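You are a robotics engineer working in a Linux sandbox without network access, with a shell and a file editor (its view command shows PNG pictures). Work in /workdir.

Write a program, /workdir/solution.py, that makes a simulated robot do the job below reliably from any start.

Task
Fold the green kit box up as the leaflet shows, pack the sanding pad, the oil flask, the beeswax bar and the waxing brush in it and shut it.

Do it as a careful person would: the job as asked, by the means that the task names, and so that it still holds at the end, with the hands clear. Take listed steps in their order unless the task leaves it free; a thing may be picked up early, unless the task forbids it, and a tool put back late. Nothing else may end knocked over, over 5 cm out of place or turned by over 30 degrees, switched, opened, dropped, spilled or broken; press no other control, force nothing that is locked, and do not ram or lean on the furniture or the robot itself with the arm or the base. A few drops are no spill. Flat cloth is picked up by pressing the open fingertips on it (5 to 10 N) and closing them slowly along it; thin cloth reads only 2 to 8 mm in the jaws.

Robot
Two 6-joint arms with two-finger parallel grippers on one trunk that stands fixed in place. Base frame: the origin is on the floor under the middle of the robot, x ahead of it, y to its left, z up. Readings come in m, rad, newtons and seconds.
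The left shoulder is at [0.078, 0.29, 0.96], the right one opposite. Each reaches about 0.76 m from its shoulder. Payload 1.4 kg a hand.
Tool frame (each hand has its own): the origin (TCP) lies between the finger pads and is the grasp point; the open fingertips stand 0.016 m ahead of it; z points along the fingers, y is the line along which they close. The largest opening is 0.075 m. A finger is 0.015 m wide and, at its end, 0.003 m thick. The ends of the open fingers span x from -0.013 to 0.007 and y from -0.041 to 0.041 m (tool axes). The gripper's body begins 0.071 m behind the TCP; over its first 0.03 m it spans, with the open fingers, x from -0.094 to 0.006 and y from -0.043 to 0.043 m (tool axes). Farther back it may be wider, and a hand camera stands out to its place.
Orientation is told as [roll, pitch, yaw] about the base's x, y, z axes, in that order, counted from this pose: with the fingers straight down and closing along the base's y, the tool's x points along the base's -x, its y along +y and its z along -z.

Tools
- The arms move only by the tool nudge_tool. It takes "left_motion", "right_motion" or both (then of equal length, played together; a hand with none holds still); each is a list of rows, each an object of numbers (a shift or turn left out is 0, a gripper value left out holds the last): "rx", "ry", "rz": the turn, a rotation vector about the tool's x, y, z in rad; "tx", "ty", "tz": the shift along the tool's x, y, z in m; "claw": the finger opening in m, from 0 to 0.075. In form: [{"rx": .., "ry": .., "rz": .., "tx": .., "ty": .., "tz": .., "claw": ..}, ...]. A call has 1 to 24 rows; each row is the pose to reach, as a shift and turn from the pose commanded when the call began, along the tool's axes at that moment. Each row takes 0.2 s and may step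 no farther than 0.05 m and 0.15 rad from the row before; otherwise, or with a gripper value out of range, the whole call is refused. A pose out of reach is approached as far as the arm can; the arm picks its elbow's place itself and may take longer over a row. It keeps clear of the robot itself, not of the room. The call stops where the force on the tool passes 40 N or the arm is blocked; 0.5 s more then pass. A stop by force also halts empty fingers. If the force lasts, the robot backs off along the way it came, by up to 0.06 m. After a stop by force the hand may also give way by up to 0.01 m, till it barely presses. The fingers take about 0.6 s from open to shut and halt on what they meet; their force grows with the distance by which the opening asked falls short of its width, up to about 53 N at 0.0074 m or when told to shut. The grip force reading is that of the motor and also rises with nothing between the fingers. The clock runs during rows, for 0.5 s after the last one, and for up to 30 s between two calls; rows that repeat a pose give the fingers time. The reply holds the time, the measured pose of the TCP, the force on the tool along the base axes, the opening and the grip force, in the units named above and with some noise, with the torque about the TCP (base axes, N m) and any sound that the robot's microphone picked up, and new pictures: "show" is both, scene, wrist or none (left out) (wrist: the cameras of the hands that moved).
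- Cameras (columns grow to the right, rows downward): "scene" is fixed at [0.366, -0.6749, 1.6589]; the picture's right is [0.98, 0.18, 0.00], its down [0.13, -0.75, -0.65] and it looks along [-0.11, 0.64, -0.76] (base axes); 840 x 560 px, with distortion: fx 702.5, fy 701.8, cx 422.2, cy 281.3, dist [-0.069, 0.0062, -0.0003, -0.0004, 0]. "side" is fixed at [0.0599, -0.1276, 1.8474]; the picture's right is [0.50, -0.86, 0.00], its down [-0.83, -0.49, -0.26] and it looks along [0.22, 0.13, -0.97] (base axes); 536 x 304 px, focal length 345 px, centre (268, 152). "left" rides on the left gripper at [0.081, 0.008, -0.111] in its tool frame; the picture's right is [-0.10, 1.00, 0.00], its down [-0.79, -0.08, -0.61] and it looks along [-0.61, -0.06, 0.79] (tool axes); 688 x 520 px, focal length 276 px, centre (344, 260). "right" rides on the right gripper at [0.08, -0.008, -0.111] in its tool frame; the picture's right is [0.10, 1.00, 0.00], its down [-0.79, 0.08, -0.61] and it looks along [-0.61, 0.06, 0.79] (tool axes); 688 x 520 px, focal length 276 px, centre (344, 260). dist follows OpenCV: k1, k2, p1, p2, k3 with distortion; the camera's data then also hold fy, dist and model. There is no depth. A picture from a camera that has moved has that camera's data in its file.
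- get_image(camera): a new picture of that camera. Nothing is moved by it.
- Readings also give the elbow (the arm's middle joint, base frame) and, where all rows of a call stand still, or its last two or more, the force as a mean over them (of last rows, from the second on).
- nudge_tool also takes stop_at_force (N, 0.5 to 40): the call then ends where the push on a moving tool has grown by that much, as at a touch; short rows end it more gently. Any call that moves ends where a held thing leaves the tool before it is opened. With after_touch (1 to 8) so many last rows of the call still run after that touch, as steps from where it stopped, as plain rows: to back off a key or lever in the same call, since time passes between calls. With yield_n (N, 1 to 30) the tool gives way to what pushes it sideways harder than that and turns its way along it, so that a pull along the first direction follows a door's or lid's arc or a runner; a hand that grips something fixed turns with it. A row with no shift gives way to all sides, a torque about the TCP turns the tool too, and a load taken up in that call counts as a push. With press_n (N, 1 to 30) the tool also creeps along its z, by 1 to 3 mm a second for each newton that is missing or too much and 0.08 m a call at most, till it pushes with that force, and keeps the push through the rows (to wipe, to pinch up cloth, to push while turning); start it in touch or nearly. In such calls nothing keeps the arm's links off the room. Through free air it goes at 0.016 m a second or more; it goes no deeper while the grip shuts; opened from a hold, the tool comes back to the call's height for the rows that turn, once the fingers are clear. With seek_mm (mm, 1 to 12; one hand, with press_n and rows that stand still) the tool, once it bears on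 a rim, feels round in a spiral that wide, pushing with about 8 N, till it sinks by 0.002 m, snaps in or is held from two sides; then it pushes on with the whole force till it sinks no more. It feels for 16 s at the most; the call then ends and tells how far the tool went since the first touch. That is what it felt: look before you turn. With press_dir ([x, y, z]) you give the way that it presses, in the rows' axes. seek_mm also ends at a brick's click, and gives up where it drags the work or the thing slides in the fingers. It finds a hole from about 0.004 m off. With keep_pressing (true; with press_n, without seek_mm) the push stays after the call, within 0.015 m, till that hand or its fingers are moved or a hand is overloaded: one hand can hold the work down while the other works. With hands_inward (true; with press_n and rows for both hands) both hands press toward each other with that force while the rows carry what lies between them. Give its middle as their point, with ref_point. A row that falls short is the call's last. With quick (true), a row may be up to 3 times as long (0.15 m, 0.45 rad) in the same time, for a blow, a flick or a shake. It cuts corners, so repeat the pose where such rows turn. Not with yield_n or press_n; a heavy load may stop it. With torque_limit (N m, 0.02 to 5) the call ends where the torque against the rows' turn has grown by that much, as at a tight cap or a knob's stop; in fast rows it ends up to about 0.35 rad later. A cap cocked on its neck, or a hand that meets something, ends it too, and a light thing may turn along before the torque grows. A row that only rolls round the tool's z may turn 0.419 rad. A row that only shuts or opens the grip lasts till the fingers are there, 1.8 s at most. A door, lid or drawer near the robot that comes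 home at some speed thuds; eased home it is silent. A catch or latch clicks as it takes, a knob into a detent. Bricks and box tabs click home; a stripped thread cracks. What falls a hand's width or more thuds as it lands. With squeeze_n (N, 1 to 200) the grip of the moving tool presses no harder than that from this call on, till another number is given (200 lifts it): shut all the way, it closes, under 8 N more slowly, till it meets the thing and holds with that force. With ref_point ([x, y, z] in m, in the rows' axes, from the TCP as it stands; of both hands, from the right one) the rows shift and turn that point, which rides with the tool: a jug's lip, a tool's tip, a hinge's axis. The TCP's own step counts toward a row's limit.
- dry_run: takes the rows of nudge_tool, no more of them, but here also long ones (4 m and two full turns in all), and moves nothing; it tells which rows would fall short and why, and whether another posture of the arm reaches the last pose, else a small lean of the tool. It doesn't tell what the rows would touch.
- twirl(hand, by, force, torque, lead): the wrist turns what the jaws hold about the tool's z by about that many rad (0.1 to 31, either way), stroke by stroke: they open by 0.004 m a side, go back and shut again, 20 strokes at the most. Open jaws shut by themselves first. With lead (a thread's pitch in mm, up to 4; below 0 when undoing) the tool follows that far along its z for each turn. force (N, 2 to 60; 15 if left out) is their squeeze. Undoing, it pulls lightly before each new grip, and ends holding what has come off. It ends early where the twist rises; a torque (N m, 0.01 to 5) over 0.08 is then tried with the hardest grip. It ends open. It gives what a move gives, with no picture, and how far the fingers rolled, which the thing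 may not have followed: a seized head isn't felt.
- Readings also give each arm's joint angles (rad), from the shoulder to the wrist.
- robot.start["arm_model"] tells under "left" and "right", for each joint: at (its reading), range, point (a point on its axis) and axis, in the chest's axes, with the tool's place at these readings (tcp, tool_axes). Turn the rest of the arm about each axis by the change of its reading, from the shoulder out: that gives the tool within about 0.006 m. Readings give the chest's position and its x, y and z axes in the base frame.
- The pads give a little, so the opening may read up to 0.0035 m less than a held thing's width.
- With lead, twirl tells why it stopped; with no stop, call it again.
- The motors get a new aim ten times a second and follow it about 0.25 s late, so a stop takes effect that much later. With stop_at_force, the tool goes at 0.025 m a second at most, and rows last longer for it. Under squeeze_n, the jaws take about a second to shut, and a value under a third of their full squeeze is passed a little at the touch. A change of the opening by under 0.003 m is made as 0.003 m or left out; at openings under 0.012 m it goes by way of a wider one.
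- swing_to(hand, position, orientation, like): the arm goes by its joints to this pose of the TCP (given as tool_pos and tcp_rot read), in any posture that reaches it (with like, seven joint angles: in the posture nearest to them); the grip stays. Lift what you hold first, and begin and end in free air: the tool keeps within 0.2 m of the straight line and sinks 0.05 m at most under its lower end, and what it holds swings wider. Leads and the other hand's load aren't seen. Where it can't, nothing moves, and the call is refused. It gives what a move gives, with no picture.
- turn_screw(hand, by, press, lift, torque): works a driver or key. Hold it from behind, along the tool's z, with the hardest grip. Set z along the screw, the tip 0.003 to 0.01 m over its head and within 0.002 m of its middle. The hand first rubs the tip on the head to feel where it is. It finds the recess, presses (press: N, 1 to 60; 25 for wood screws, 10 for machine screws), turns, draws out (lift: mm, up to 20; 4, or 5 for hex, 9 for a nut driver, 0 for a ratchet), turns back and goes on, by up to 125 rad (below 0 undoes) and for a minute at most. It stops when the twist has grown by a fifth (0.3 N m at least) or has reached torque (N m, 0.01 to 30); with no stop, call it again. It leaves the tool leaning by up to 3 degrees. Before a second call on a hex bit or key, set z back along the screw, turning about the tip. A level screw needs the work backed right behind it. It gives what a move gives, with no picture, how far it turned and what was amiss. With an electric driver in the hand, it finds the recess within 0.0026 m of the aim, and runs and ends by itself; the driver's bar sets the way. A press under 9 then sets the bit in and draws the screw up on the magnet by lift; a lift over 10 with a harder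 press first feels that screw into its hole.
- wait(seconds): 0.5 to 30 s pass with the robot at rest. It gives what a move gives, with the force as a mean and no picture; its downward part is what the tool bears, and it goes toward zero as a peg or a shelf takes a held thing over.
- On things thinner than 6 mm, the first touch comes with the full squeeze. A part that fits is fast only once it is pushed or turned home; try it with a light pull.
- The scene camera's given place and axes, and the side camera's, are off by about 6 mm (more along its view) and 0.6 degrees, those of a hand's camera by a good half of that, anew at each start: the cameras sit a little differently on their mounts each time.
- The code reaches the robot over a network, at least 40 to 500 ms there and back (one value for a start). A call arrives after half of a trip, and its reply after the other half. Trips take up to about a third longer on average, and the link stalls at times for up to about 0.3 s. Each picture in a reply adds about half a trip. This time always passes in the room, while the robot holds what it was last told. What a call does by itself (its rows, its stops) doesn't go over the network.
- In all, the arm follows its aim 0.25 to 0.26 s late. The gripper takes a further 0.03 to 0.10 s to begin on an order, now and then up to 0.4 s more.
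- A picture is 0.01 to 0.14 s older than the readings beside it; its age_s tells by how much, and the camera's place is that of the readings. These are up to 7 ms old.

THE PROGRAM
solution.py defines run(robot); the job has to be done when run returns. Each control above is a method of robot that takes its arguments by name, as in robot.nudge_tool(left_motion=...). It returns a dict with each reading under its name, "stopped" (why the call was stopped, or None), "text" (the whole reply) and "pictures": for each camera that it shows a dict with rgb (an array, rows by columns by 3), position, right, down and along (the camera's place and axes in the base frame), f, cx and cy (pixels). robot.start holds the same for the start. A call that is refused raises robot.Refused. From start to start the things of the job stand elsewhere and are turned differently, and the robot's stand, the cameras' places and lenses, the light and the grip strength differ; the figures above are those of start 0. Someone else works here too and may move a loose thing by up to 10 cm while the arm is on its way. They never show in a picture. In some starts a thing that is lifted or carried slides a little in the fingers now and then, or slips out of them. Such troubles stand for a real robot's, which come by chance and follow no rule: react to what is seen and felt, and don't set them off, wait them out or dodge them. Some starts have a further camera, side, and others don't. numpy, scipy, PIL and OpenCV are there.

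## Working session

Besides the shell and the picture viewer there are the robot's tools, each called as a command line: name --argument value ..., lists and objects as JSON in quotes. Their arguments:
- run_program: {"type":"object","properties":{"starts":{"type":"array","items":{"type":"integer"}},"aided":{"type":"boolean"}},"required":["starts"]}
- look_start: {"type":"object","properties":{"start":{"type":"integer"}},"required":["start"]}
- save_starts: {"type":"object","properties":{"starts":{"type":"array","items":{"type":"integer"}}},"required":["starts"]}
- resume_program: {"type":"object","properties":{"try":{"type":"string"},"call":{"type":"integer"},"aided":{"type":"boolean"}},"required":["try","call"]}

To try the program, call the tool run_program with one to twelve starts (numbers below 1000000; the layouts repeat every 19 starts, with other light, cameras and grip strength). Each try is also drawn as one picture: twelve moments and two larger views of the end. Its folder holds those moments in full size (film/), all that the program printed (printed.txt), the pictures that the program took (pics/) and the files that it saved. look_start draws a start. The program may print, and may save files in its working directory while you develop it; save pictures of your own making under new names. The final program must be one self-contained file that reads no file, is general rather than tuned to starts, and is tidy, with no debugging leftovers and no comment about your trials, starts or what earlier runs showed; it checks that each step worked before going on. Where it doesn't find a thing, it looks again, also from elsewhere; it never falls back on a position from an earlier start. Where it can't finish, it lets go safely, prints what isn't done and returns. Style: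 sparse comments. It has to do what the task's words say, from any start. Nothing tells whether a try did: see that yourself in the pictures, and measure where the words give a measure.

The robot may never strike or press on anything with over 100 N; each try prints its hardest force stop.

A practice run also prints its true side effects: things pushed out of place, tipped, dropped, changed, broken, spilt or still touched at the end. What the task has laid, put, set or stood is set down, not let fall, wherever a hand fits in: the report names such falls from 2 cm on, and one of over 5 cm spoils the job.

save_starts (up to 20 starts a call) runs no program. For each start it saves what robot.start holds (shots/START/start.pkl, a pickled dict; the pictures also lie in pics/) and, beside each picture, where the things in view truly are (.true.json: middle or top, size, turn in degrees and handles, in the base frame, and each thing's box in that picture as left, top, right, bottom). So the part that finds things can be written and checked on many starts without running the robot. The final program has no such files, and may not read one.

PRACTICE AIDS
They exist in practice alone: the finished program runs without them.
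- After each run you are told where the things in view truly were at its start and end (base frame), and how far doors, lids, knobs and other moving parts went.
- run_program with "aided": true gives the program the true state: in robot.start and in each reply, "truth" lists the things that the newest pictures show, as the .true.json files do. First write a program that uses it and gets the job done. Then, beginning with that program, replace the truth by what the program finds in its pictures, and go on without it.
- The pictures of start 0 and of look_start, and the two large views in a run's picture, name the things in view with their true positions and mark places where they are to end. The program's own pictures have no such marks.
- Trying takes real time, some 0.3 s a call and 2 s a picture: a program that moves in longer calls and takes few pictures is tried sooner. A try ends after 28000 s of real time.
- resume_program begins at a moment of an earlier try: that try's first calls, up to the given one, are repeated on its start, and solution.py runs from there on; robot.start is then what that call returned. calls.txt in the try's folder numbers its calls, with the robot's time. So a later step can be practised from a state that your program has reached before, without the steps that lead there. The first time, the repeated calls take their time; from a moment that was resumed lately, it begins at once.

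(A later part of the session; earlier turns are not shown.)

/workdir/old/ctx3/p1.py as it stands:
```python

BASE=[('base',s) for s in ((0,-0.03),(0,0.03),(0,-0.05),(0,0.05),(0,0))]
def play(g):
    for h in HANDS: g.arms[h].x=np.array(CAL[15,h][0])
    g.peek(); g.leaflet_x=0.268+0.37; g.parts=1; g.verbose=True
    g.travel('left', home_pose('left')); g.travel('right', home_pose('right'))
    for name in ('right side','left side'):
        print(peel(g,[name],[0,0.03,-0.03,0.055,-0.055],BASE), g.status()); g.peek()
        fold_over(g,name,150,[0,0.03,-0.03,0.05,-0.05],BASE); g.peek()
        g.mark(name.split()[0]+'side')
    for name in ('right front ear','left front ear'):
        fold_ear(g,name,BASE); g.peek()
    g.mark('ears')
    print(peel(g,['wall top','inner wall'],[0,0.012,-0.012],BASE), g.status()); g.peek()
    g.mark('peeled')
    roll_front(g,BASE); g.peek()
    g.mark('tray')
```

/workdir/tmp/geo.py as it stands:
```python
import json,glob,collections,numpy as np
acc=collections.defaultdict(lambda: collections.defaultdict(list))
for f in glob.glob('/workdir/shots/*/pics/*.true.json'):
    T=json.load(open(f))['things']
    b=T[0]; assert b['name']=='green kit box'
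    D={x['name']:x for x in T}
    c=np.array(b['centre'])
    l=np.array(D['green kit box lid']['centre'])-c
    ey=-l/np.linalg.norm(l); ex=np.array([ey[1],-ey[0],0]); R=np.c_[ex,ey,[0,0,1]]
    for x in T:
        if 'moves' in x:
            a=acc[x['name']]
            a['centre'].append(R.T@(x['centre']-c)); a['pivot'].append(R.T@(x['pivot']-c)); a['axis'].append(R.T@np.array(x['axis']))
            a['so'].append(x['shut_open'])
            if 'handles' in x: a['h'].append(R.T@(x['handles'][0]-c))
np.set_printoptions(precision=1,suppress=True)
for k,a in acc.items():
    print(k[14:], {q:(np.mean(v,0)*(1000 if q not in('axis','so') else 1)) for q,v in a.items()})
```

```bash
cd /workdir; cat src/box.py src/geo.py; cat mk.sh res.sh
```

```text
# ---------------------------------------------------------------- the box
# Flat, in mm: the base's middle is the origin, the front wall lies toward +y and the lid toward -y.
TABLE = 0.74
CARD = 0.003


def panel_table():
    """For each panel: its parent, a point of its crease, the way it runs from there, and its outline."""
    def rect(x0, x1, y0, y1):
        return [(x0, y0), (x1, y0), (x1, y1), (x0, y1)]
    wing = [(87.1, -134), (96, -136), (105.5, -142.3), (114.5, -152.8), (123.3, -166.5), (131.8, -183), (131.8, -242.4), (87.1, -259.5)]
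    ear = [(95, 70.8), (142.6, 70.8), (142.6, 112), (132.7, 131), (95, 131)]
    table = {
        'base': (None, (0, 0), (1, 0), rect(-91.5, 91.5, -74.1, 74.1)),
        'front wall': ('base', (0, 74.1), (0, 1), rect(-92.8, 92.8, 74.1, 127)),
        'wall top': ('front wall', (0, 127), (0, 1), rect(-88.8, 88.8, 127, 134)),
        'inner wall': ('wall top', (0, 134), (0, 1), [(-88.6, 134), (88.6, 134), (85.3, 186), (-85.3, 186)]),
        'back wall': ('base', (0, -74.1), (0, -1), rect(-91.8, 91.8, -127.1, -74.1)),
        'lid': ('back wall', (0, -127.1), (0, -1), rect(-87.3, 87.3, -264.9, -127.1)),
        'flap': ('lid', (0, -264.9), (0, -1), [(-82, -264.9), (82, -264.9), (71.5, -309.4), (-71.5, -309.4)])}
    for s, name in ((1, 'left'), (-1, 'right')):
        table[name + ' side'] = ('base', (91.5 * s, 0), (s, 0), rect(91.5 * s, 144.6 * s, -72.2, 72.2))
        table[name + ' wing'] = ('lid', (87.1 * s, -212), (s, 0), [(x * s, y) for x, y in wing])
        for t, end in ((1, 'front'), (-1, 'back')):
            table[f'{name} {end} ear'] = (name + ' side', (118.8 * s, 70.8 * t), (0, t), [(x * s, y * t) for x, y in ear])
    return table


class Panel:
    """Its own frame lies in the crease, x running out along the card and z out of its inner face."""

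    def __init__(self, parent, pivot, out, outline):
        self.parent = parent
        self.flat = frame(np.c_[[*out, 0], [-out[1], out[0], 0], EZ], np.r_[pivot, 1.5] / 1000)
        self.outline = apply(inv(self.flat), np.c_[outline, np.full(len(outline), 1.5)] / 1000)
        self.low, self.high = self.outline.min(0) - EZ * CARD / 2, self.outline.max(0) + EZ * CARD / 2
        self.length, self.width = self.high[0], self.high[1] - self.low[1]


PANELS = {name: Panel(*entry) for name, entry in panel_table().items()}
LINKS = {name: inv(PANELS[p.parent].flat) @ p.flat if p.parent else p.flat for name, p in PANELS.items()}


def bend(angle):
    c, s = np.cos(rad(angle)), np.sin(rad(angle))
    return frame([[c, 0, -s], [0, 1, 0], [s, 0, c]])


def kept_angle(angle):
    """What a crease keeps of a fold."""
    return max(0.0, 0.56 * (angle - 12), 0.65 * angle - 14.4)


class Box:
    def __init__(self, pose, angles=None):
        self.pose, self.angles = pose, dict(angles or dict.fromkeys(PANELS, 0.0))
        self.frames = {}
        for name, panel in PANELS.items():
            self.frames[name] = self.frames.get(panel.parent, pose) @ LINKS[name] @ bend(self.angles[name])

    def folded(self, angles):
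        return Box(self.pose, {**self.angles, **angles})

    def moved(self, pose):
        return Box(pose, self.angles)

    def crease(self, name):
        return self.frames[PANELS[name].parent] @ LINKS[name]

    def gaps(self, spheres, names=PANELS):
        out = np.full(len(spheres), 1.0)
        for name in names:
            F, panel = self.frames[name], PANELS[name]
            p = (spheres[:, :3] - F[:3, 3]) @ F[:3, :3]
            out = np.minimum(out, np.linalg.norm(p - np.clip(p, panel.low, panel.high), axis=1))
        return out - spheres[:, 3]


# ---------------------------------------------------------------- shapes of the hands
OPEN = 0.075
# a finger from its tip back, in mm: z, the x of its sloping back, its thickness; its front is at x = 7
PROFILE = np.array([(16, -3, 1.5), (-13, -25, 6), (-36, -48, 14), (-55, -92, 21), (-71, -92, 21)])


def finger_at(z):
    return [np.interp(-z, -PROFILE[:, 0], PROFILE[:, i]) for i in (1, 2)]


def finger_spheres():
    out = []
    for z in (15, 9, 2, -6, -15, -25, -37, -50, -64):
        back, thick = finger_at(z)
        out += [(x, thick / 2, z, thick / 2) for x in np.linspace(back + thick / 4, 7 - thick / 2, int((7 - back) / max(thick, 9)) + 2)]
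    return np.array(out) / 1000


def finger_edges():
    out = []
    for z in np.arange(16, -56, -1.5):
        back, thick = finger_at(z)
        out += [(x, y, z) for x in (7, back) for y in (0, thick)]
    return np.array(out) / 1000


FINGER, EDGES = finger_spheres(), finger_edges()
BODY = np.array([(x, y, -86, 19) for x in (-80, -56, -32, -8) for y in (-29, 0, 29)] + [(-44, 0, z, 32) for z in (-115, -140, -165, -190)]
                + [(x, 0, -123, 9) for x in (0, 15, 30, 45, 60)] + [(86, 0, -120, 24)]) / 1000
# how far each sphere of an arm lies behind the fingertips
SETBACK = np.r_[np.tile(TIP_Z - FINGER[:, 2], 2), TIP_Z - BODY[:, 2], np.full(14, 0.3)]


def arm_spheres(hand, T, width, q):
    own = np.vstack([(FINGER + [0, width / 2, 0, 0]) * [1, s, 1, 1] for s in (1, -1)] + [BODY])
    _, pts, axes = chain(hand, q)
    links = [np.r_[pts[4] + 0.06 * s * axes[4], 0.04] for s in (1, -1)] + [np.r_[pts[3], 0.05]]
    links += [np.r_[a + (b - a) * t, 0.045] for a, b, n in ((pts[3], pts[2], 6), (pts[2], pts[1], 5)) for t in np.arange(1, n + 1) / n]
    return np.vstack([np.c_[apply(T, own[:, :3]), own[:, 3]], links])


def gaps_between(A, B):
    return (cdist(A[:, :3], B[:, :3]) - B[:, 3]).min(1) - A[:, 3]


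def gaps_to_block(spheres, F, low, high):
    p = (spheres[:, :3] - F[:3, 3]) @ F[:3, :3]
    return np.linalg.norm(p - np.clip(p, low, high), axis=1) - spheres[:, 3]


def turn(axis, degrees):
    return expm(np.asarray(axis, float) * rad(degrees))


def shifted(T, by):
    return frame(T[:3, :3], T[:3, 3] + by)
#!/bin/bash
cd /workdir; for f in kin arm box geo eye rig survey fold $(ls src | grep -E '^(pack|shut)\.py' | sed 's/.py//') dev "$@"; do cat src/$f.py; done > solution.py; python3 -m py_compile solution.py
#!/bin/bash
# res.sh RUN MARK files... : build with a saved state
f=$(ls /workdir/runs/$1*/ck_$2_*.txt); echo $f; shift 2
cd /workdir; ./mk.sh "$@"; echo "STATE = '$(cat $f)'" >> solution.py
```

```bash
cd /workdir; cat src/kin.py src/arm.py src/rig.py
```

```text
from itertools import product

import numpy as np
import cv2
from scipy.ndimage import map_coordinates
from scipy.spatial import ConvexHull
from scipy.spatial.distance import cdist
from scipy.spatial.transform import Rotation as Rot

HANDS = ('left', 'right')
EX, EY, EZ = np.eye(3)
DOWN = np.diag([-1.0, 1.0, -1.0])
rad, deg = np.radians, np.degrees


def unit(v):
    v = np.asarray(v, float)
    return v / np.linalg.norm(v)


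def expm(w):
    return cv2.Rodrigues(np.asarray(w, float))[0]


def logm(R):
    return Rot.from_matrix(R).as_rotvec()


def frame(R=np.eye(3), p=(0, 0, 0)):
    T = np.eye(4)
    T[:3, :3], T[:3, 3] = R, p
    return T


def inv(T):
    return frame(T[:3, :3].T, -T[:3, :3].T @ T[:3, 3])


def apply(T, pts):
    return np.asarray(pts, float) @ T[:3, :3].T + T[:3, 3]


def wrap(a):
    return (a + np.pi) % (2 * np.pi) - np.pi


# ---------------------------------------------------------------- arm kinematics
# joints: base yaw, shoulder, elbow, wrist pitch, wrist yaw, roll
UPPER, FORE, FORE_BEND, WRIST = 0.264, 0.2523, 0.2417, 0.074
TOOL_OFFSET = np.array([0.044, 0.0, 0.1667])
Q_LOW = np.array([-2.55, -1.53, 0.27, -1.535, -1.535, -2.059])
Q_HIGH = np.array([2.55, 2.05, 3.05, 1.535, 1.535, 2.059])
BASES = {'left': np.array([0.06, 0.3, 0.96]), 'right': np.array([0.06, -0.3, 0.96])}


def chain(hand, q):
    """The tool's pose, and a point and the axis of each joint."""
    R = expm(EZ * q[0])
    side = R[:, 1]
    pts = [BASES[hand], BASES[hand] + 0.02 * R[:, 0]]
    pts.append(pts[1] + UPPER * (R @ [np.sin(q[1]), 0, np.cos(q[1])]))
    a = q[1] + q[2] - FORE_BEND
    pts.append(pts[2] + FORE * (R @ [np.sin(a), 0, np.cos(a)]))
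    R = R @ expm(EY * (q[1] + q[2] + q[3]))
    pts += 2 * [pts[3] + WRIST * R[:, 2]]
    axes = [EZ, side, side, side, R[:, 0]]
    R = R @ expm(EX * q[4]) @ expm(EZ * q[5])
    axes.append(R[:, 2])
    return frame(R, pts[4] + R @ TOOL_OFFSET), np.array(pts), np.array(axes)


def fk(hand, q):
    return chain(hand, q)[0]


def ik(hand, T):
    """Joint angles of a tool pose, and the length by which the arm falls short (below 0: to spare)."""
    R = T[:3, :3]
    w = T[:3, 3] - R @ TOOL_OFFSET - BASES[hand]
    yaw = np.arctan2(w[1], w[0])
    L = expm(-EZ * yaw) @ R
    pitch = np.arctan2(L[0, 2], L[2, 2]) % (2 * np.pi)
    swing = -np.arcsin(np.clip(L[1, 2], -1, 1))
    roll = np.arctan2(L[1, 0], L[1, 1])
    r = np.hypot(w[0], w[1]) - 0.02 - WRIST * np.sin(pitch)
    h = w[2] - WRIST * np.cos(pitch)
    d = np.hypot(r, h)
    bend = np.arccos(np.clip((d * d - UPPER ** 2 - FORE ** 2) / (2 * UPPER * FORE), -1, 1))
    shoulder = np.arctan2(r, h) - np.arctan2(FORE * np.sin(bend), UPPER + FORE * np.cos(bend))
    elbow = bend + FORE_BEND
    return np.array([yaw, shoulder, elbow, pitch - shoulder - elbow, swing, roll]), d - UPPER - FORE


def jacobian(hand, q):
    T, pts, axes = chain(hand, q)
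    return np.vstack([np.cross(axes, T[:3, 3] - pts).T, axes.T])


def read_pose(reply, hand):
    return frame(Rot.from_euler('xyz', reply[hand + '_tcp_rot']).as_matrix() @ DOWN, reply[hand + '_tool_pos'])


# ---------------------------------------------------------------- true arm pose from the readings
FRICTION = np.array([4.5, 12.0, 10.0, 7.5, 7.5, 7.0]) / 1000
STIFFNESS = np.array([75.0, 75.0, 80.0, 14.0, 12.0, 10.0])
BACKLASH = np.array([3.4, 0.7, 0.3, 0.3, 0.8, 0.7]) / 1000
# joint offsets, sag per N m, base turn and shift, camera turn and shift
PRIOR_MEAN = np.r_[np.zeros(6), 0.001, 0.001, 0.01, 0.01, np.zeros(12)]
PRIOR_SD = np.r_[[0.015] * 3, [0.045] * 3, 0.001, 0.0015, 0.005, 0.008, [0.006] * 3, [0.003] * 3, [0.005] * 3, [0.003] * 3]
TIP_Z = 0.016
MOST_OFFSET = 0.2  # an arm that lags its aim by much more counts as blocked


def gravity_torques(hand, q):
    T, pts, axes = chain(hand, q)
    mass = np.array([1.47, 0.98, 0.47, 0.4, 0.9])
    at = np.array([(pts[1] + pts[2]) / 2, (pts[2] + pts[3]) / 2, pts[3], pts[4], apply(T, [-0.044, 0, -0.11])])
    out = []
    for j in range(1, 5):
        lever = mass[j - 1:] @ (at[j - 1:] - pts[j])
        out.append(9.81 * (lever[0] * axes[j][1] - lever[1] * axes[j][0]))
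    return np.array(out)


class Arm:
    def __init__(self, hand, start):
        self.hand = hand
        self.x = PRIOR_MEAN.copy()
        self.mount = inv(read_pose(start, hand)) @ cam_pose(start['pictures'][hand])
        self.resync(start)
        self.read(start)

    def resync(self, reply):
        self.cmd = read_pose(reply, self.hand)
        self.aim = self.spring = ik(self.hand, self.cmd)[0]
        self.way, self.bias, self.fade, self.strain = np.zeros((4, 6))

    def read(self, reply):
        self.q = ik(self.hand, read_pose(reply, self.hand))[0]
        self.lag = np.tanh((ik(self.hand, self.cmd)[0] - self.q) / 0.004)
        self.width = reply[self.hand + '_width']
        self.grip = reply[self.hand + '_grip_force']
        self.force = np.array(reply.get(self.hand + '_mean force', reply[self.hand + '_wrist_force']))

    def true_pose(self, q, lag, x=None, load=None):
        x = self.x if x is None else x
        load = gravity_torques(self.hand, q) if load is None else load
        return frame(expm(x[10:13]), x[13:16]) @ fk(self.hand, q + x[:6] + np.r_[0, x[6:10] * load, 0] - BACKLASH * lag)

    def camera_mount(self, x=None):
        x = self.x if x is None else x
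        return self.mount @ frame(expm(x[16:19]), x[19:22])

    @property
    def pose(self):
        return self.true_pose(self.q, self.lag)

    @property
    def goal(self):
        return self.true_pose(self.aim, np.zeros(6))

    def joints_for(self, T):
        x = self.x
        q, short = ik(self.hand, inv(frame(expm(x[10:13]), x[13:16])) @ T)
        return q - x[:6] - np.r_[0, x[6:10] * gravity_torques(self.hand, q), 0], short

    def command(self, step):
        """The pose to command so that the soft joints come to the step's pose, or push from there with its force."""
        q, short = self.joints_for(step.T)
        if short > 0.02 or (q < Q_LOW - 0.15).any() or (q > Q_HIGH + 0.15).any():
            raise Trouble(f'a pose is out of the {self.hand} arm\'s reach')
        self.bias = np.where(np.abs(self.bias) > np.abs(self.fade), self.bias - self.fade, 0)
        offsets = self.bias + self.yielding(q, step.push, step.point)
        offsets = offsets / max(1.0, np.abs(offsets).max() / MOST_OFFSET)
        spring, self.strain = q + offsets, offsets * STIFFNESS
        self.way = np.clip(self.way + (spring - self.spring) / 0.004, -1, 1)
        self.aim, self.spring = q, spring
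        return fk(self.hand, np.clip(spring + (FRICTION + BACKLASH) * self.way, Q_LOW, Q_HIGH))

    def yielding(self, q, force, point):
        return self.levers(q, point) @ force / STIFFNESS

    def levers(self, q, point=(0, 0, TIP_Z)):
        T, pts, axes = chain(self.hand, q)
        return np.cross(axes, apply(T, point) - pts)

    def load(self, offsets):
        """The force at the fingertips that goes with these deflections of the joints."""
        return np.linalg.lstsq(self.levers(self.q) / (FRICTION * STIFFNESS)[:, None], offsets / FRICTION, rcond=None)[0]

    def make_up(self, gain, limit):
        self.bias = self.bias + gain * (self.aim - self.q + BACKLASH * self.lag)
        self.bias *= min(1.0, limit / (np.linalg.norm(self.load(self.bias)) + 1e-9))

    def rows(self, targets):
        out = []
        for T, claw in targets:
            D = inv(self.cmd) @ T
            out.append(dict(zip(('tx', 'ty', 'tz', 'rx', 'ry', 'rz'), map(float, np.r_[D[:3, 3], logm(D[:3, :3])]))))
            if claw is not None:
                out[-1]['claw'] = float(np.clip(claw, 0, OPEN))
        self.cmd = targets[-1][0]
        return out


def between(A, B, t):
    return frame(A[:3, :3] @ expm(logm(A[:3, :3].T @ B[:3, :3]) * t), A[:3, 3] + (B[:3, 3] - A[:3, 3]) * t)


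def line(A, B, step=0.03, turn=0.12):
    n = int(max(np.linalg.norm(B[:3, 3] - A[:3, 3]) / step, np.linalg.norm(logm(A[:3, :3].T @ B[:3, :3])) / turn)) + 1
    return [between(A, B, (i + 1) / n) for i in range(n)]


def tool(z, x=None, y=None):
    """Tool axes with z along z and with x or y as near as can be to the given way."""
    z = unit(z)
    x = np.cross(y, z) if x is None else np.asarray(x, float)
    x = unit(x - z * (x @ z))
    return np.c_[x, np.cross(z, x), z]


def at_point(R, point, own=(0, 0, TIP_Z)):
    """The tool pose with axes R that puts the hand's own point at the given point."""
    return frame(R, np.asarray(point, float) - R @ np.asarray(own, float))


# ---------------------------------------------------------------- moving
HOPELESS = 60


class Trouble(Exception):
    pass


class Setback(Trouble):
    pass


class Step:
    """A pose of the hand, with its opening, the force that it pushes with, and the box as it then stands.

    Where the work can give way in one direction only, that is its normal, and load is the force expected along it.
    """

    def __init__(self, T, claw=None, push=np.zeros(3), point=(0, 0, TIP_Z), box=None, normal=None, load=0.0, slant=np.zeros(3)):
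        self.T, self.claw, self.push, self.point, self.box = T, claw, push, point, box
        self.normal, self.load, self.slant = normal, load, slant


def tip_of(T):
    return apply(T, (0, 0, TIP_Z))


def stand_gap(spheres):
    return gaps_to_block(spheres[:-5], np.eye(4), (-0.3, -0.5, 0), (0.15, 0.5, 0.89)).min() - 0.026


def other(hand):
    return HANDS[hand == 'left']


class Rig:
    def __init__(self, robot):
        self.robot, self.reply = robot, robot.start
        self.arms = {hand: Arm(hand, robot.start) for hand in HANDS}
        self.sight = Sight(self.arms, robot.start['pictures'])
        self.leaflet = None
        self.sounds = []
        self.holder = self.holding = None

    def note(self, reply):
        self.reply = reply
        for arm in self.arms.values():
            arm.read(reply)
        self.sounds += [word for word in ('click', 'thud') if word in reply['text']]

    @property
    def box(self):
        return self.sight.box

    def pictures(self, *cameras):
        out = []
        for name in cameras:
            if name in HANDS or name in self.sight.mounts:
                data = self.robot.get_image(camera=name)['pictures'][name]
                if name in HANDS:
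                    self.arms[name].q = ik(name, cam_pose(data) @ inv(self.arms[name].mount))[0]
                out.append(self.sight.prepare(name, data))
        return out

    def look(self, *cameras):
        found = []
        for picture in self.pictures(*cameras):
            if picture.camera in HANDS and picture.camera != self.holder:
                self.sight.drift(picture.camera)
                self.sight.see_fingers(picture)
            found.append(self.sight.fit(picture))
        return max(found)

    def send(self, paths, rest=0, **options):
        """Plays the steps of one or both hands."""
        count = max(map(len, paths.values())) + rest
        rows, last = [], {hand: self.arms[hand].cmd for hand in paths}
        for i in range(count):
            steps = {hand: path[min(i, len(path) - 1)] for hand, path in paths.items()}
            goal = {hand: self.arms[hand].command(step) for hand, step in steps.items()}
            parts = max(len(line(last[hand], goal[hand], 0.048, 0.145)) for hand in paths)
            rows += [{hand: (between(last[hand], goal[hand], (j + 1) / parts), steps[hand].claw) for hand in paths} for j in range(parts)]
            last = goal
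        for k in range(0, len(rows), 24):
            motions = {hand + '_motion': self.arms[hand].rows([row[hand] for row in rows[k:k + 24]]) for hand in paths}
            reply = self.robot.nudge_tool(**motions, **options)
            self.note(reply)
            if reply['stopped']:
                self.holder = None
                for arm in self.arms.values():
                    arm.resync(reply)
                raise Setback(reply['stopped'])
        for hand in paths:
            if np.linalg.norm(tip_of(self.arms[hand].pose) - tip_of(self.arms[hand].goal)) > 0.04:
                self.reset(hand)
                raise Setback(f'the {hand} hand did not go where it was told')

    def reset(self, hand):
        """Brings the arm's aim back to where the hand is."""
        target = np.array(self.reply[hand + '_tool_pos']) + 0.01 * EZ, self.reply[hand + '_tcp_rot']
        self.note(self.robot.swing_to(hand=hand, position=list(map(float, target[0])), orientation=list(map(float, target[1])), like=self.reply[hand + '_joint angles']))
        self.arms[hand].resync({hand + '_tool_pos': target[0], hand + '_tcp_rot': target[1]})
        if self.holder == hand:
            self.holder = None

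    def move(self, hand, T, claw=None, step=0.03, **options):
        self.send({hand: [Step(P, claw) for P in line(self.arms[hand].goal, T, step)]}, **options)

    def follow(self, hand, steps, limit=14.0, gain=0.7):
        """Goes step by step against a load, making up for what the soft joints fall short."""
        arm = self.arms[hand]
        free, extra = arm.bias, 0.0
        for step in steps:
            if step.normal is not None:
                force = np.clip(0.7 * step.load + extra, 0, limit)
                arm.bias = free + arm.levers(arm.q) @ (force * step.slant) / STIFFNESS
            self.send({hand: [step]})
            if step.normal is None:
                arm.make_up(gain, limit)
            else:
                behind = (tip_of(step.T) - tip_of(arm.pose)) @ step.normal
                extra = force - 0.7 * step.load + gain * behind / ((arm.levers(arm.q) @ step.normal) ** 2 / STIFFNESS).sum()
            self.trace(hand, step)

    def trace(self, hand, step):
        pass

    def ease(self, hand, steps, rows=5):
        """Goes through the steps while giving up what follow has made up."""
        arm = self.arms[hand]
        arm.fade = arm.bias / rows
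        self.send({hand: steps}, rest=max(0, rows - len(steps)))
        arm.bias, arm.fade = np.zeros(6), np.zeros(6)

    # ------------------------------------------------------------ choosing how to hold the hand
    def spheres(self, hand):
        arm = self.arms[hand]
        return arm_spheres(hand, arm.pose, arm.width, arm.q)

    def swept(self, hand, steps):
        arm = self.arms[hand]
        return np.vstack([arm_spheres(hand, s.T, arm.width if s.claw is None else s.claw, arm.joints_for(s.T)[0]) for s in steps])

    def reach_cost(self, hand, T):
        q, short = self.arms[hand].joints_for(T)
        over = np.maximum(np.maximum(Q_LOW - q, q - Q_HIGH) + rad(12), 0) / rad(6)
        return (over ** 4).sum() + (max(0, short + 0.04) / 0.018) ** 4, q

    def room_cost(self, hand, step, q, rival, free=False):
        """How near the arm comes to the furniture, the box and the other arm; free: the fingertips count too."""
        S = arm_spheres(hand, step.T, self.arms[hand].width if step.claw is None else step.claw, q)
        want = np.clip(0.2 * SETBACK - 0.006, 0.015 if free else -1, 0.025)
        near = (SETBACK > 0.05) | free
        gaps = {'table': (S[:, 2] - S[:, 3] - TABLE - want)[near],
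                'leaflet': gaps_to_block(S, self.leaflet, (0, -0.225, 0), (0.05, 0.225, 0.31)) - np.maximum(want, 0.004),
                'stand': 2 * stand_gap(S),
                'box': ((step.box or self.box).gaps(S) - want * 0.7)[near],
                'arm': gaps_between(S, rival) - 0.02 if rival is not None else np.ones(1)}
        self.tight = {name: gap.min() for name, gap in gaps.items()}
        return sum((max(0, -gap) / 0.006) ** 3 for gap in self.tight.values())

    def strain_cost(self, hand, step, q):
        """How near the command for the step's force comes to the most that the joints take, and to the stand."""
        offsets = self.arms[hand].yielding(q, step.push + min(step.load, 14) * step.slant, step.point)
        if not offsets.any():
            return 0.0
        aim = q + offsets
        over = np.maximum(np.maximum(Q_LOW - aim, aim - Q_HIGH), 0).max()
        return (max(0, np.abs(offsets).max() / MOST_OFFSET - 0.7) / 0.2) ** 2 + (over / 0.05) ** 2 + (max(0, -stand_gap(arm_spheres(hand, fk(hand, aim), OPEN, aim))) / 0.003) ** 3

    def cost(self, hand, steps, rival, ceiling=np.inf, free=False):
        reach = [self.reach_cost(hand, step.T) for step in steps]
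        worst = max(c for c, _ in reach) + sum(np.abs(a[1] - b[1]).max() > 2.5 for a, b in zip(reach, reach[1:])) * 100
        room = 0.0
        for step, (_, q) in zip(steps, reach):
            if worst + room >= ceiling:
                break
            room = max(room, self.room_cost(hand, step, q, rival, free) + self.strain_cost(hand, step, q))
        return worst + room

    def choose(self, hand, options, steps_of, rival=None, ceiling=HOPELESS, free=False):
        """Of (dislike, option) pairs, the option whose steps are best in reach and clear, and its cost."""
        best, pick = ceiling, None
        for dislike, option in sorted(options, key=lambda pair: pair[0]):
            if dislike >= best:
                break
            cost = dislike + self.cost(hand, steps_of(option), rival, best - dislike, free)
            if cost < best:
                best, pick = cost, option
        return pick, best

    # ------------------------------------------------------------ through free air
    def joint_path(self, hand, poses):
        arm = self.arms[hand]
        qs = [arm.joints_for(T)[0] for T in poses]
        out = []
        for a, b in zip(qs, qs[1:]):
            count = int(np.abs(b - a).max() / 0.11) + 1
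            out += [arm.true_pose(a + (b - a) * (i + 1) / count, np.zeros(6)) for i in range(count)]
        return out

    def raised(self, hand, T, height):
        """The pose lifted till the fingertips are that high over the table, drawn in as far as the reach needs."""
        T = shifted(T, EZ * max(0, TABLE + height - apply(T, (0, 0, TIP_Z))[2]))
        inward = unit((BASES[hand] - T[:3, 3]) * [1, 1, 0])
        q = self.arms[hand].joints_for(T)[0]
        for _ in range(12):
            q, short = self.arms[hand].joints_for(T)
            if short < -0.01:
                break
            T = shifted(T, 0.01 * inward)
        return self.arms[hand].true_pose(np.clip(q, Q_LOW + 0.04, Q_HIGH - 0.04), np.zeros(6))

    def travel(self, hand, T, claw=None):
        """Up from where the hand is, over, and down to the pose."""
        arm, rival = self.arms[hand], self.spheres(other(hand))
        here, best = arm.goal, (np.inf, None)
        for dislike, height, by_home in ((0, 0.08, False), (0.5, 0.12, False), (1, 0.17, False), (1.5, 0.23, False), (2, 0.12, True), (3, 0.2, True)):
            if dislike >= best[0]:
                break
            top, over = self.raised(hand, here, height), self.raised(hand, T, height)
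            across = self.joint_path(hand, [top] + [home_pose(hand)] * by_home + [over])
            cost = dislike + max(self.room_cost(hand, Step(P, claw), arm.joints_for(P)[0], rival, True) for P in [top] + across)
            if cost < best[0]:
                best = cost, [Step(P) for P in self.joint_path(hand, [here] + line(here, top)[:-1] + [top])], across + self.joint_path(hand, line(over, T, 0.025))
        self.travel_cost = best[0]
        self.send({hand: best[1] + [Step(P, claw) for P in best[2] + [T]]})


def home_pose(hand):
    return frame(DOWN, (0.33, 0.33 if hand == 'left' else -0.36, TABLE + 0.19))
```

```bash
cd /workdir; cat src/fold.py src/p1.py src/dev.py
```

```text
# ---------------------------------------------------------------- folding
CREASE = 2.3  # N m per radian and metre of crease


def hand_axes(F, tilt, lean, roll, skew=0):
    """Pointing at a panel that lies flat in F, tilted over its crease and leaning along it; at roll 0 the jaws close across it."""
    return F[:3, :3] @ turn(EY, -tilt) @ turn(EZ, skew) @ turn(EX, -lean) @ turn(EZ, roll) @ tool(-EZ, x=EY)


def finger_points(claw, side):
    sides = (1, -1) if side == 0 else (side,)
    return np.vstack([(EDGES + [0, claw / 2, 0]) * [1, s, 1] for s in sides])


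def against(box, name, R, along, overlap, side=0, back=0.0, flank=True):
    """The pose in which a finger of the shut hand (side 0: both) touches a panel's outer face, its tip that far from the free edge,
    and the place on the panel where it touches. With flank, a panel that has not come upright yet is met by the finger's flank on its edge.
    """
    F, panel = box.frames[name], PANELS[name]
    out, normal = F[:3, 0], F[:3, 2]
    edge = apply(F, (panel.length, along, -CARD / 2))
    if flank and normal[2] > 0:
        tip, away = edge - EZ * min(overlap, edge[2] - TABLE - 0.003), np.cross(F[:3, 1], EZ)
    else:
        tip, away = edge - overlap * out, -normal
    T = at_point(R, tip, (0.002, 0, TIP_Z))
    p = (apply(T, finger_points(0, side)) - edge) @ F[:3, :3]
    depth = p[:, 2] / -(away @ normal)
    reach = p[:, 0] + depth * (away @ out)
    on = (reach < 0.001) & (p[:, 1] + along > panel.low[1]) & (p[:, 1] + along < panel.high[1])
    first = np.argmax(np.where(on, depth, -1 - reach))
    return shifted(T, away * (back + depth[first])), (panel.length + reach[first], along + p[first, 1])


def pushing(box, name, T, load):
    """A step that pushes a panel on, slanting toward its crease while it lies low so that its edge stays on the finger."""
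    F = box.frames[name]
    return Step(T, 0.0, box=box, normal=F[:3, 2], load=load, slant=F[:3, 2] - F[:3, 0] * np.interp(F[2, 2], (0.2, 0.9), (0.1, 1.0)))


def hold_steps(box, option, force=20.0):
    name, spot, heading, lean, roll = option
    R = turn(EZ, heading) @ turn(EY, lean) @ turn(EZ, roll) @ DOWN
    own = (0.007 if R[2, 0] < 0 else -0.003, 0, TIP_Z)
    return [Step(at_point(R, apply(box.frames[name], (*spot, CARD / 2)), own), 0.0, -force * EZ, own)]


def hold_options(hand, box, holds):
    options = []
    for rank, (name, spot) in enumerate(holds):
        way = BASES[hand] - apply(box.frames[name], (*spot, 0))
        home = deg(np.arctan2(way[1], way[0]))
        options += [(0.4 * rank + (swing / 60) ** 2 + ((lean - 38) / 16) ** 2 + (roll % 180 != 0) * 0.3, (name, spot, round(home + swing), lean, roll))
                    for swing, lean, roll in product(range(-80, 81, 20), (15, 28, 38, 46), range(0, 360, 45))]
    return options


def take_hold(rig, hand, step):
    rig.travel(hand, shifted(step.T, 0.012 * EZ), 0.0)
    rig.send({hand: [Step(step.T, 0.0, step.push * part, step.point) for part in (0, 0.2, 0.5, 0.8, 1)]}, rest=1)
    rig.holder, rig.holding = hand, step


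def let_go(rig):
    if rig.holder:
        hand, step = rig.holder, rig.holding
        rig.holder = None
        rig.send({hand: [Step(step.T, 0.0, step.push * part, step.point) for part in (0.6, 0.3, 0)] + [Step(shifted(step.T, z * EZ)) for z in (0.01, 0.03)]})


def assign(rig, what, options, steps_of, holds):
    """Chooses which hand does a job and how, and has the other one hold the box down."""
    box, plans = rig.box, []
    if rig.holder and rig.held in holds:
        hand = other(rig.holder)
        option, cost = rig.choose(hand, options, steps_of, rig.spheres(rig.holder))
        plans.append((cost - 3, hand, option, None))
    for hand in HANDS:
        ceiling = min([HOPELESS] + [plan[0] for plan in plans])
        option, cost = rig.choose(hand, options, steps_of, None, ceiling)
        if option is None:
            continue
        helper = other(hand)
        hold, _ = rig.choose(helper, hold_options(helper, box, holds), lambda o: hold_steps(box, o), rig.swept(hand, steps_of(option)), 400)
        if hold is None:
            continue
        steps = hold_steps(box, hold)
        option, cost = rig.choose(hand, options, steps_of, rig.swept(helper, steps))
        plans.append((cost + rig.cost(helper, steps, None) + 0.4 * holds.index(hold[:2]), hand, option, hold))
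    cost, hand, option, hold = min(plans, key=lambda plan: plan[0], default=(0, None, None, None))
    if option is None:
        raise Trouble(f'no way to {what}')
    if hold:
        let_go(rig)
        step, = hold_steps(box, hold)
        if gaps_between(rig.spheres(hand), rig.swept(other(hand), [step])).min() < 0.08:
            rig.travel(hand, home_pose(hand))
        take_hold(rig, other(hand), step)
        rig.held = hold[:2]
    rig.planned(hand, what, (option, hold), cost, lambda _: steps_of(option))
    return hand, option


def approach(rig, hand, pose_of, claw):
    """Travels to a pose close to the work, looks from there, and makes up for what that shows."""
    rig.travel(hand, pose_of(), claw)
    rig.sight.loosen(0.002)
    rig.look(hand)
    rig.follow(hand, [Step(pose_of())], limit=3)


def peel(rig, names, places, holds, down=12.0, squeeze=11.0):
    """Lifts a low panel's edge: one fingertip rests on the card inside the crease, the other pinches the edge up."""
    length = sum(PANELS[name].length for name in names)
    rest = sum(rig.box.angles[name] for name in names)
    inward = CREASE * PANELS[names[0]].width / len(names) / length

    def grip(option, angle, inside=min(0.016, 0.069 - length), pin=None):
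        along, lean, roll, skew, _ = option
        H = rig.box.crease(names[0])
        span = np.array([inside + length * np.cos(rad(angle)) + 0.005 * (angle == 0), length * np.sin(rad(angle))])
        R = hand_axes(H, deg(np.arctan2(span[1], span[0])) - 3, lean, roll, skew)
        width = min(OPEN, np.linalg.norm(span) / np.cos(rad(skew)))
        own = np.array([0.007 if R[2, 0] < -0.02 else -0.003, np.sign(-R[:, 1] @ H[:3, 0]) * width / 2, TIP_Z])
        pin = apply(H, (-inside, along, CARD / 2)) if pin is None else pin
        point = own * [1, np.interp(angle, (0, 6), (0.3, 1)), 1] + R[2] * span[1]
        push = -down * EZ - inward * H[:3, 0] * np.interp(angle, (0, 50), (1, 0.8))
        return Step(at_point(R, pin, own), width, push, point, rig.box.folded({name: (rest + angle) / len(names) for name in names})), own

    options = [(i * 0.2 + (lean / 25) ** 2 + (skew / 7) ** 2 + ((50 - top) / 12) ** 2, (along, lean, roll, skew, top))
               for (i, along), lean, roll, skew, top in product(enumerate(places), (0, 15, -15, 28, -28, 38, -38), (0, 180), (0, 10, -10, 18, -18), (50, 43, 36, 29))]
    hand, option = assign(rig, 'lift the ' + names[-1], options, lambda o: [grip(o, angle)[0] for angle in (0, o[-1])], holds)
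    arm, top = rig.arms[hand], option[-1]
    approach(rig, hand, lambda: shifted(grip(option, 0)[0].T, (0.012 + length * np.sin(rad(rest))) * EZ), grip(option, 0)[0].claw)
    start, own = grip(option, 0)
    rig.follow(hand, [Step(shifted(start.T, z * EZ)) for z in (0.005, 0.003)], limit=3)
    rig.send({hand: [Step(start.T, None, -part * down * EZ, start.point) for part in (0.15, 0.4, 0.7, 1)] + [start]}, rest=1)
    rig.trace(hand, start); rig.snap(hand)
    rig.send({hand: [Step(start.T, 0.0, start.push, start.point)]}, squeeze_n=squeeze)
    rig.trace(hand, start); rig.snap(hand)
    pin = apply(arm.pose, own * [1, arm.width / start.claw, 1])
    pin[2] = TABLE + CARD
    inside = max(0.0, arm.width * np.cos(rad(option[3])) - length + 0.002)
    for angles in np.array_split(np.linspace(0, top, top // 3)[1:], 2):
        steps = [grip(option, angle, inside, pin)[0] for angle in angles]
        rig.send({hand: [Step(step.T, None, step.push, step.point) for step in steps]})
        rig.trace(hand, steps[-1]); rig.snap(hand)
        if arm.width < length - 0.012:
            break
    last = steps[-1]
    rig.send({hand: [Step(last.T, OPEN, -0.6 * down * EZ, own)] * 2}, squeeze_n=200)
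    rig.ease(hand, [Step(last.T, None, -0.3 * down * EZ, own), Step(last.T), Step(shifted(last.T, 0.015 * EZ))])
    rig.sight.expect({name: kept_angle((rest + angles[-1] - 4) / len(names)) for name in names}, 6)
    rig.snap(hand, 'scene')


def overhang(R, F):
    """How far the shut fingers' flank that faces the crease hangs over."""
    p = finger_points(0, 0) @ R.T
    low, high = p[p[:, 2] < p[:, 2].min() + 0.005], p[p[:, 2] < p[:, 2].min() + 0.025]
    return deg(np.arctan2((low @ F[:3, 0]).min() - (high @ F[:3, 0]).min(), 0.02))


def fold_over(rig, name, top, places, holds):
    """Pushes a raised panel over with the shut fingers, then lets it spring back to what it keeps."""
    panel = PANELS[name]
    H, rest = rig.box.crease(name), rig.box.angles[name]
    deep = 0.38 * panel.length
    first = min(deep, panel.length * np.sin(rad(rest)) - 0.003)

    def push(option, angle, back=0.0):
        along, tilt, lean, roll = option
        now = rig.box.folded({name: angle})
        overlap = np.interp(angle, (55, 90), (first, deep))
        T, _ = against(now, name, hand_axes(H, tilt, lean, roll), along, overlap, back=back)
        moment = CREASE * panel.width * rad(angle - max(rest, kept_angle(angle)))
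        return pushing(now, name, T, moment / (panel.length - overlap * (angle > 85)))

    hang = {pose: overhang(hand_axes(H, *pose), H) for pose in product((-25, -15, -5, 5, 15, 25), (0, 15, -15, 30, -30, 42, -42), range(0, 360, 45))}
    options = [(i * 0.2 + (max(0, h + 5) / 12) ** 2 + (pose[0] / 30) ** 2 + (pose[1] / 30) ** 2 + (pose[2] % 90 != 0) * 0.3, (along, *pose))
               for i, along in enumerate(places) for pose, h in hang.items() if h < 45]
    hand, option = assign(rig, 'fold the ' + name, options, lambda o: [push(o, rest, 0.008), push(o, 80), push(o, top)], holds)
    approach(rig, hand, lambda: shifted(push(option, rest, 0.008).T, 0.008 * EZ), 0.0)
    rig.follow(hand, [Step(push(option, rest, 0.006).T)] * 2, limit=3)
    angles = np.linspace(rest, top, int((top - rest) / 9) + 2)
    rig.follow(hand, [push(option, angle, -0.002 * (angle < 45)) for angle in angles] + [push(option, top)])
    kept = kept_angle(top)
    rig.ease(hand, [push(option, angle) for angle in np.linspace(top, kept - 10, 12)] + [push(option, kept - 10, 0.006)], rows=8)
    rig.sight.expect({name: kept}, 6)


def fold_ear(rig, name, holds, top=157):
    """One finger sweeps the ear in, the other backs the side wall, and the jaws close the fold."""
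    rest, upward = rig.box.angles[name], np.sign(rig.box.crease(name)[2, 1])

    def touch(option, angle, back=0.0):
        tilts, lean, side = option
        wall = rig.box.frames[PANELS[name].parent]
        tilt = rad(np.interp(angle, (20, 110), tilts))
        R = tool(-wall[:3, 0] * np.cos(tilt) - wall[:3, 2] * np.sin(tilt), y=side * wall[:3, 2]) @ turn(EY, lean)
        overlap = np.interp(angle, (80, 150), (0.016, 0.026))
        return against(rig.box.folded({name: angle}), name, R, -0.009 * upward, overlap, side, back, flank=False)

    def push(option, angle, back=0.0):
        T, side, wall = touch(option, angle, back)[0], option[2], rig.box.frames[PANELS[name].parent]
        behind = (apply(T, finger_points(0, -side)[::4]) - wall[:3, 3]) @ wall[:3, :3]
        claw = np.clip(behind[behind[:, 0] < 0.053, 2].max() + CARD / 2 + np.interp(angle, (90, 130), (0.006, 0)), 0, OPEN) if angle > 15 else 0.0
        return Step(T @ frame(p=(0, -side * claw / 2, 0)), claw, box=rig.box.folded({name: angle}))

    def tipping(option, angle):
        """A touch high up and near the crease would tip the side wall instead of turning the ear."""
        out, along = touch(option, angle)[1]
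        return (0.027 + upward * along) / max(out, 0.005) * np.cos(rad(angle))

    options = [((first / 25) ** 2 + (last / 8) ** 2 + (lean / 25) ** 2 + sum((tipping(option, angle) / 0.9) ** 4 for angle in (25, 50)), option)
               for first, last, lean, side in product((-10, 0, 15, 30), (0, 8, 16), (0, 12, -12, 24, -24, 34, -34), (1, -1))
               for option in [((first, last), lean, side)]]
    hand, option = assign(rig, 'fold the ' + name, options, lambda o: [push(o, rest, 0.012), push(o, 50), push(o, 100), push(o, top)], holds)
    approach(rig, hand, lambda: push(option, rest, 0.012).T, 0.0)
    angles = np.linspace(rest, top, int((top - rest) / 15) + 2)
    rig.follow(hand, [push(option, angle) for angle in angles] + [push(option, top)], limit=6)
    kept = kept_angle(top)
    rig.ease(hand, [push(option, angle) for angle in np.linspace(top, kept - 8, 10)])
    rig.sight.expect({name: kept}, 6)


FRONT = ('front wall', 'wall top', 'inner wall')


def roll_front(rig, holds):
    """Pushes the front wall up by its inner wall, rolls that over the ears and pinches its tabs home."""
    box = rig.box
    H = box.crease('front wall')
    rest = sum(box.angles[name] for name in FRONT)
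    first = min(0.016, apply(box.frames['inner wall'], (0.052, 0, -CARD / 2))[2] - TABLE - 0.003)

    def state(total):
        wall = np.interp(total, (rest, rest + 30, 145, 163), (box.angles['front wall'], 24, 72, 90))
        return rig.box.folded({'front wall': wall, 'wall top': (total - wall) / 2, 'inner wall': (total - wall) / 2})

    def push(option, total, back=0.0):
        along, tilt, lean, roll, steep = option
        now = state(total)
        R = hand_axes(H, np.interp(total, (50, 135, 170, 225, 270), (tilt, -steep, -steep, -12, 12)), lean, roll)
        side = np.sign(-R[:, 1] @ H[:3, 0])
        overlap = np.interp(total, (55, 90), (first, 0.016))
        T, _ = against(now, 'inner wall', R, along, overlap, side, back, flank=total < 90)
        if total < 110:
            return pushing(now, 'inner wall', T, np.interp(total, (rest, 45, 110), (0, 1.4, 2.8)))
        claw = np.interp(total, (110, 135), (0, 0.06))
        if total > 140:
            claw = min(0.06, trailing_gap(now, T, side))
        step = pushing(now, 'inner wall', T @ frame(p=(0, -side * claw / 2, 0)), np.interp(total, (110, 180, 225, 270), (2.8, 5, 4.5, 1)))
        step.claw, step.push = claw, -H[:3, 0] * np.interp(total, (140, 163), (0, 7.0))
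        if total > 163:
            step.normal = step.slant = -EZ
        return step

    def trailing_gap(now, T, side):
        F = now.frames['front wall']
        p = (apply(T, finger_points(0, -side)) - F[:3, 3]) @ F[:3, :3]
        way = -side * T[:3, 1] @ F[:3, :3]
        gap = (p[:, 2] + CARD / 2) / -way[2]
        reach = p[:, 0] + gap * way[0]
        return max(0.0, gap[reach < max(0.0545, reach.min() + 0.001)].max())

    options = [((along / 0.02) ** 2 + ((tilt + 15) / 12) ** 2 + (lean / 18) ** 2 + ((50 - steep) / 6) ** 2, (along, tilt, lean, roll, steep))
               for along, tilt, lean, roll, steep in product((0, 0.015, -0.015), (-15, -5, 5, 15), (0, 12, -12, 24, -24), (0, 180), (50, 43))]
    hand, option = assign(rig, 'fold the front wall', options, lambda o: [push(o, rest, 0.008)] + [push(o, total) for total in (100, 139, 165, 220, 270)], holds)
    approach(rig, hand, lambda: shifted(push(option, rest, 0.008).T, 0.008 * EZ), 0.0)
    rig.follow(hand, [Step(push(option, rest, 0.006).T)] * 2, limit=3)
    totals = np.r_[np.linspace(rest, 135, 13), 145, 151, 157, 163, 163, np.arange(172, 271, 12)]
    rig.follow(hand, [push(option, total, -0.002 * (total < 45)) for total in totals])
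    home = push(option, 270)
    rig.send({hand: [Step(home.T, 0.0, home.push * 0.5)]}, rest=4, squeeze_n=40)
    rig.trace(hand, home)
    rig.ease(hand, [Step(home.T, 0.03)])
    rig.sight.expect({name: 90 for name in PANELS if 'side' in name or 'front ear' in name or name in FRONT}, 1)

BASE=[('base',s) for s in ((0,-0.03),(0,0.03),(0,-0.05),(0,0.05),(0,0))]
def opening(g):
    if not g.blind:
        P=[g.sight.prepare(c,d) for c,d in g.robot.start['pictures'].items()]
        say('found', find_box(g,P), g.belief(), g.status()); g.leaflet=find_leaflet(g,P)
    for h in HANDS: g.travel(h, home_pose(h))
    g.look('scene','side')
    for h in HANDS: calibrate(g,h); g.travel(h, home_pose(h))
    g.mark('cal')
def until(g,done,op,*a,n=4):
    for k in range(n):
        if done(): return
        try: op(g,*a)
        except Setback as e: say('SETBACK',e); g.sight.loosen(0.01)
        g.snap('scene',*[h for h in HANDS if h!=g.holder]); g.peek(); say('=>',g.status())
    if not done(): raise Trouble('gave up')
def sides(g):
    for name in sorted(('right side','left side'), key=lambda n: -g.box.frames[n][0,3]):
        until(g,lambda: g.box.angles[name]>14, peel,[name],[0,0.03,-0.03,0.055,-0.055],BASE)
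        until(g,lambda: g.box.angles[name]>70, fold_over,name,155,[0,0.03,-0.03,0.05,-0.05],BASE,n=2)
    g.mark('sides')
def ears(g,end,holds=BASE):
    for name in (f'right {end} ear',f'left {end} ear'): until(g,lambda: g.box.angles[name]>72, fold_ear,name,holds,n=2)
    g.mark(end+'ears')
def front(g):
    until(g,lambda: sum(g.box.angles[n] for n in FRONT)>12, peel,['wall top','inner wall'],[0,0.012,-0.012],BASE)
    g.mark('peeled')
    until(g,lambda: g.box.angles['inner wall']>85, roll_front,BASE,n=1)
    g.mark('tray')
def play(g):
    opening(g); sides(g); ears(g,'front'); front(g)

import pickle, base64, zlib, time
np.set_printoptions(precision=1, suppress=True, linewidth=170)
LOG = None
def say(*a): print(*a, file=LOG, flush=True) if LOG else print(*a)
def short(n): return ''.join(w[0] for w in n.split()) if ' ' in n else n[:2]
EDGE = {(372, 185): .165}
class Spy:
    def __init__(self, robot, g): self.robot, self.g, self.start, self.Refused = robot, g, robot.start, robot.Refused; self.cmd = {h: g.arms[h].cmd for h in HANDS}
    def get_image(self, **k): r = self.robot.get_image(**k); self.g.seen(r); return r
    def wait(self, **k): r = self.robot.wait(**k); self.g.seen(r); return r
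    def swing_to(self, **k):
        r = self.robot.swing_to(**k); self.g.seen(r); h = k['hand']; say('  SWING', h, r['stopped'])
        self.cmd[h] = read_pose({h + '_tool_pos': k['position'], h + '_tcp_rot': k['orientation']}, h); return r
    def nudge_tool(self, **k):
        rows = {h: [(self.cmd[h] @ frame(expm([w['r' + c] for c in 'xyz']), [w['t' + c] for c in 'xyz']), w.get('claw')) for w in k[h + '_motion']] for h in HANDS if h + '_motion' in k}
        r = self.robot.nudge_tool(**k); self.g.seen(r)
        for h in rows: self.cmd[h] = read_pose(r, h) if r['stopped'] else rows[h][-1][0]
        self.g.record.append(dict(call=self.g.calls, rows=rows, opt={a: b for a, b in k.items() if 'motion' not in a}, reply={a: b for a, b in r.items() if a != 'pictures'}))
        if r['stopped']:
            self.cmd = {h: read_pose(r, h) for h in HANDS}
            say('  STOPPED', r['stopped'])
            for h in rows: say('  STOP call', self.g.calls, h, 'rows', len(rows[h]), 'q', deg(ik(h, read_pose(r, h))[0]), 'last', deg(ik(h, rows[h][-1][0])[0]))
        return r
def dump(g):
    d = {k: v for k, v in g.__dict__.items() if k not in ('robot', 'reply', 'arms', 'sight', 'holding', 'log', 'record')}
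    s = g.holding
    d.update(arm_dicts={h: dict(a.__dict__) for h, a in g.arms.items()}, sight_dict={k: v for k, v in g.sight.__dict__.items() if k not in ('arms', 'known', 'last')}, hold_state=s and (s.T, s.claw, s.push, s.point))
    return pickle.dumps(d)
def restore(g, data):
    g.__dict__.update(pickle.loads(data))
    g.arms = {h: Arm.__new__(Arm) for h in HANDS}; g.sight = Sight.__new__(Sight)
    g.sight.__dict__.update(g.__dict__.pop('sight_dict'), arms=g.arms, known=(None, None))
    for h, d in g.__dict__.pop('arm_dicts').items(): g.arms[h].__dict__.update(d, x=g.sight.x[Sight.PARTS[h]])
    s = g.__dict__.pop('hold_state'); g.holding = s and Step(*s)
    return g
class DevRig(Rig):
    parts = 1; verbose = True; blind = False
    def __init__(self, robot, state=None):
        self.calls = 0; self.true = dict.fromkeys(PANELS, 0.0); self.things = {}; self.log = []
        if state: restore(self, zlib.decompress(base64.b64decode(state))); self.sounds = []; self.reply = robot.start
        else: Rig.__init__(self, robot)
        self.record = []; self.robot = Spy(robot, self)
        self.calls -= 1; self.seen(robot.start)
    def mark(self, name):
        open(f'ck_{name}_{self.calls}.txt', 'w').write(base64.b64encode(zlib.compress(dump(self))).decode())
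        say('MARK', name, self.calls, 't', self.time, self.status())
    def seen(self, r):
        self.calls += 1; self.time = r.get('time', getattr(self, 'time', 0))
        if 'click' in r['text'] or 'thud' in r['text']: say('  SOUND', [l for l in r['text'].split('\n') if 'click' in l or 'thud' in l])
        for x in r.get('truth') or []:
            if 'now' in x: self.true[x['name'][14:].replace('lid wing', 'wing').replace('lid flap', 'flap')] = x['now']
            else: self.things[x['name']] = x
    def true_pose(self):
        b = self.things['green kit box']
        return frame(turn(EZ, b['yaw'] + 180), (*b['centre'][:2], TABLE))
    def peek(self):
        self.sight.expect({k: v for k, v in self.true.items() if k != 'base'}, 1.0)
        if self.blind: B = self.true_pose(); self.sight.x[56:59] = B[0, 3], B[1, 3], np.arctan2(B[1, 0], B[0, 0])
    def status(self):
        if 'green kit box' not in self.things: return ''
        b = self.things['green kit box']
        return ' '.join(f'{short(k)}={v:.0f}' for k, v in self.true.items() if abs(v) > 1.5) + f" | {b['centre'][0]:.3f} {b['centre'][1]:.3f} {b['yaw']:.0f}" + (f" tilt {b['tilt']}" if b['tilt'] else '')
    def belief(self):
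        b = self.box
        return ' '.join(f'{short(k)}={v:.0f}' for k, v in b.angles.items() if abs(v) > 1.5) + f" | {b.pose[0, 3]:.3f} {b.pose[1, 3]:.3f} {deg(wrap(self.sight.x[58] + np.pi)):.0f}"
    def trace(self, h, s):
        if self.verbose:
            a = self.arms[h]; B = self.box.pose[:3, :3]
            want = ' '.join(f'{short(k)}:{v:.0f}' for k, v in s.box.angles.items() if abs(v - self.box.angles[k]) > 2) if s.box else ''
            say(f'   {self.calls} {h[0]} {want} err', (apply(a.pose, s.point) - apply(s.T, s.point)) @ B * 1000, 'load', a.load(a.spring - a.q) @ B, f'w {a.width * 1000:.0f}/{-1 if s.claw is None else s.claw * 1000:.0f} g {a.grip:.0f}', self.status())
    def held_state(self):
        if self.holder:
            a = self.arms[self.holder]; say('   holder', self.holder, 'tip err', (apply(a.pose, self.holding.point) - apply(self.holding.T, self.holding.point)) * 1000, 'load', a.load(a.spring - a.q), 'F', a.force)
    def planned(self, hand, what, option, cost, steps_of):
        tight = {}; reach = 0; self.held_state()
        for s in steps_of(option):
            c, q = self.reach_cost(hand, s.T); reach = max(reach, c); self.room_cost(hand, s, q, self.spheres(other(hand)))
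            for k, v in self.tight.items(): tight[k] = min(v, tight.get(k, 1))
        say(f'{hand[0]} {what}', str(option).replace('np.float64', ''), f'cost {cost:.1f} reach {reach:.1f}', {k: round(v * 1000) for k, v in tight.items() if v < 0})
    def pictures(self, *cams):
        if self.blind: return []
        out = Rig.pictures(self, *cams)
        for i, p in enumerate(out): self.log.append(dict(cam=p.camera, call=self.calls - len(out) + 1 + i, state=zlib.compress(dump(self))))
        return out
    def look(self, *cams):
        if self.blind: self.peek(); return 1.0
        tips = {h: apply(inv(self.box.pose), tip_of(self.arms[h].pose)) for h in cams if h in HANDS}
        f = Rig.look(self, *cams)
        say(f'  {self.calls} look', *cams, f'{f:.2f}', *[(apply(inv(self.box.pose), tip_of(self.arms[h].pose)) - t) * 1000 for h, t in tips.items()], self.belief(), ' TRUE', self.status())
        return f
    def snap(self, *cams): self.pictures(*cams)
def run(robot):
    global LOG
    LOG = open('log.txt', 'w')
    g = DevRig(robot, STATE)
    try: play(g)
    except Trouble as e: say('TROUBLE', e); print('TROUBLE', e)
    finally:
        say('END', g.calls, g.time, g.status())
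        pickle.dump(g.log, open('log.pkl', 'wb')); pickle.dump((g.record, {h: a.__dict__ for h, a in g.arms.items()}), open('record.pkl', 'wb'))
STATE = None
```

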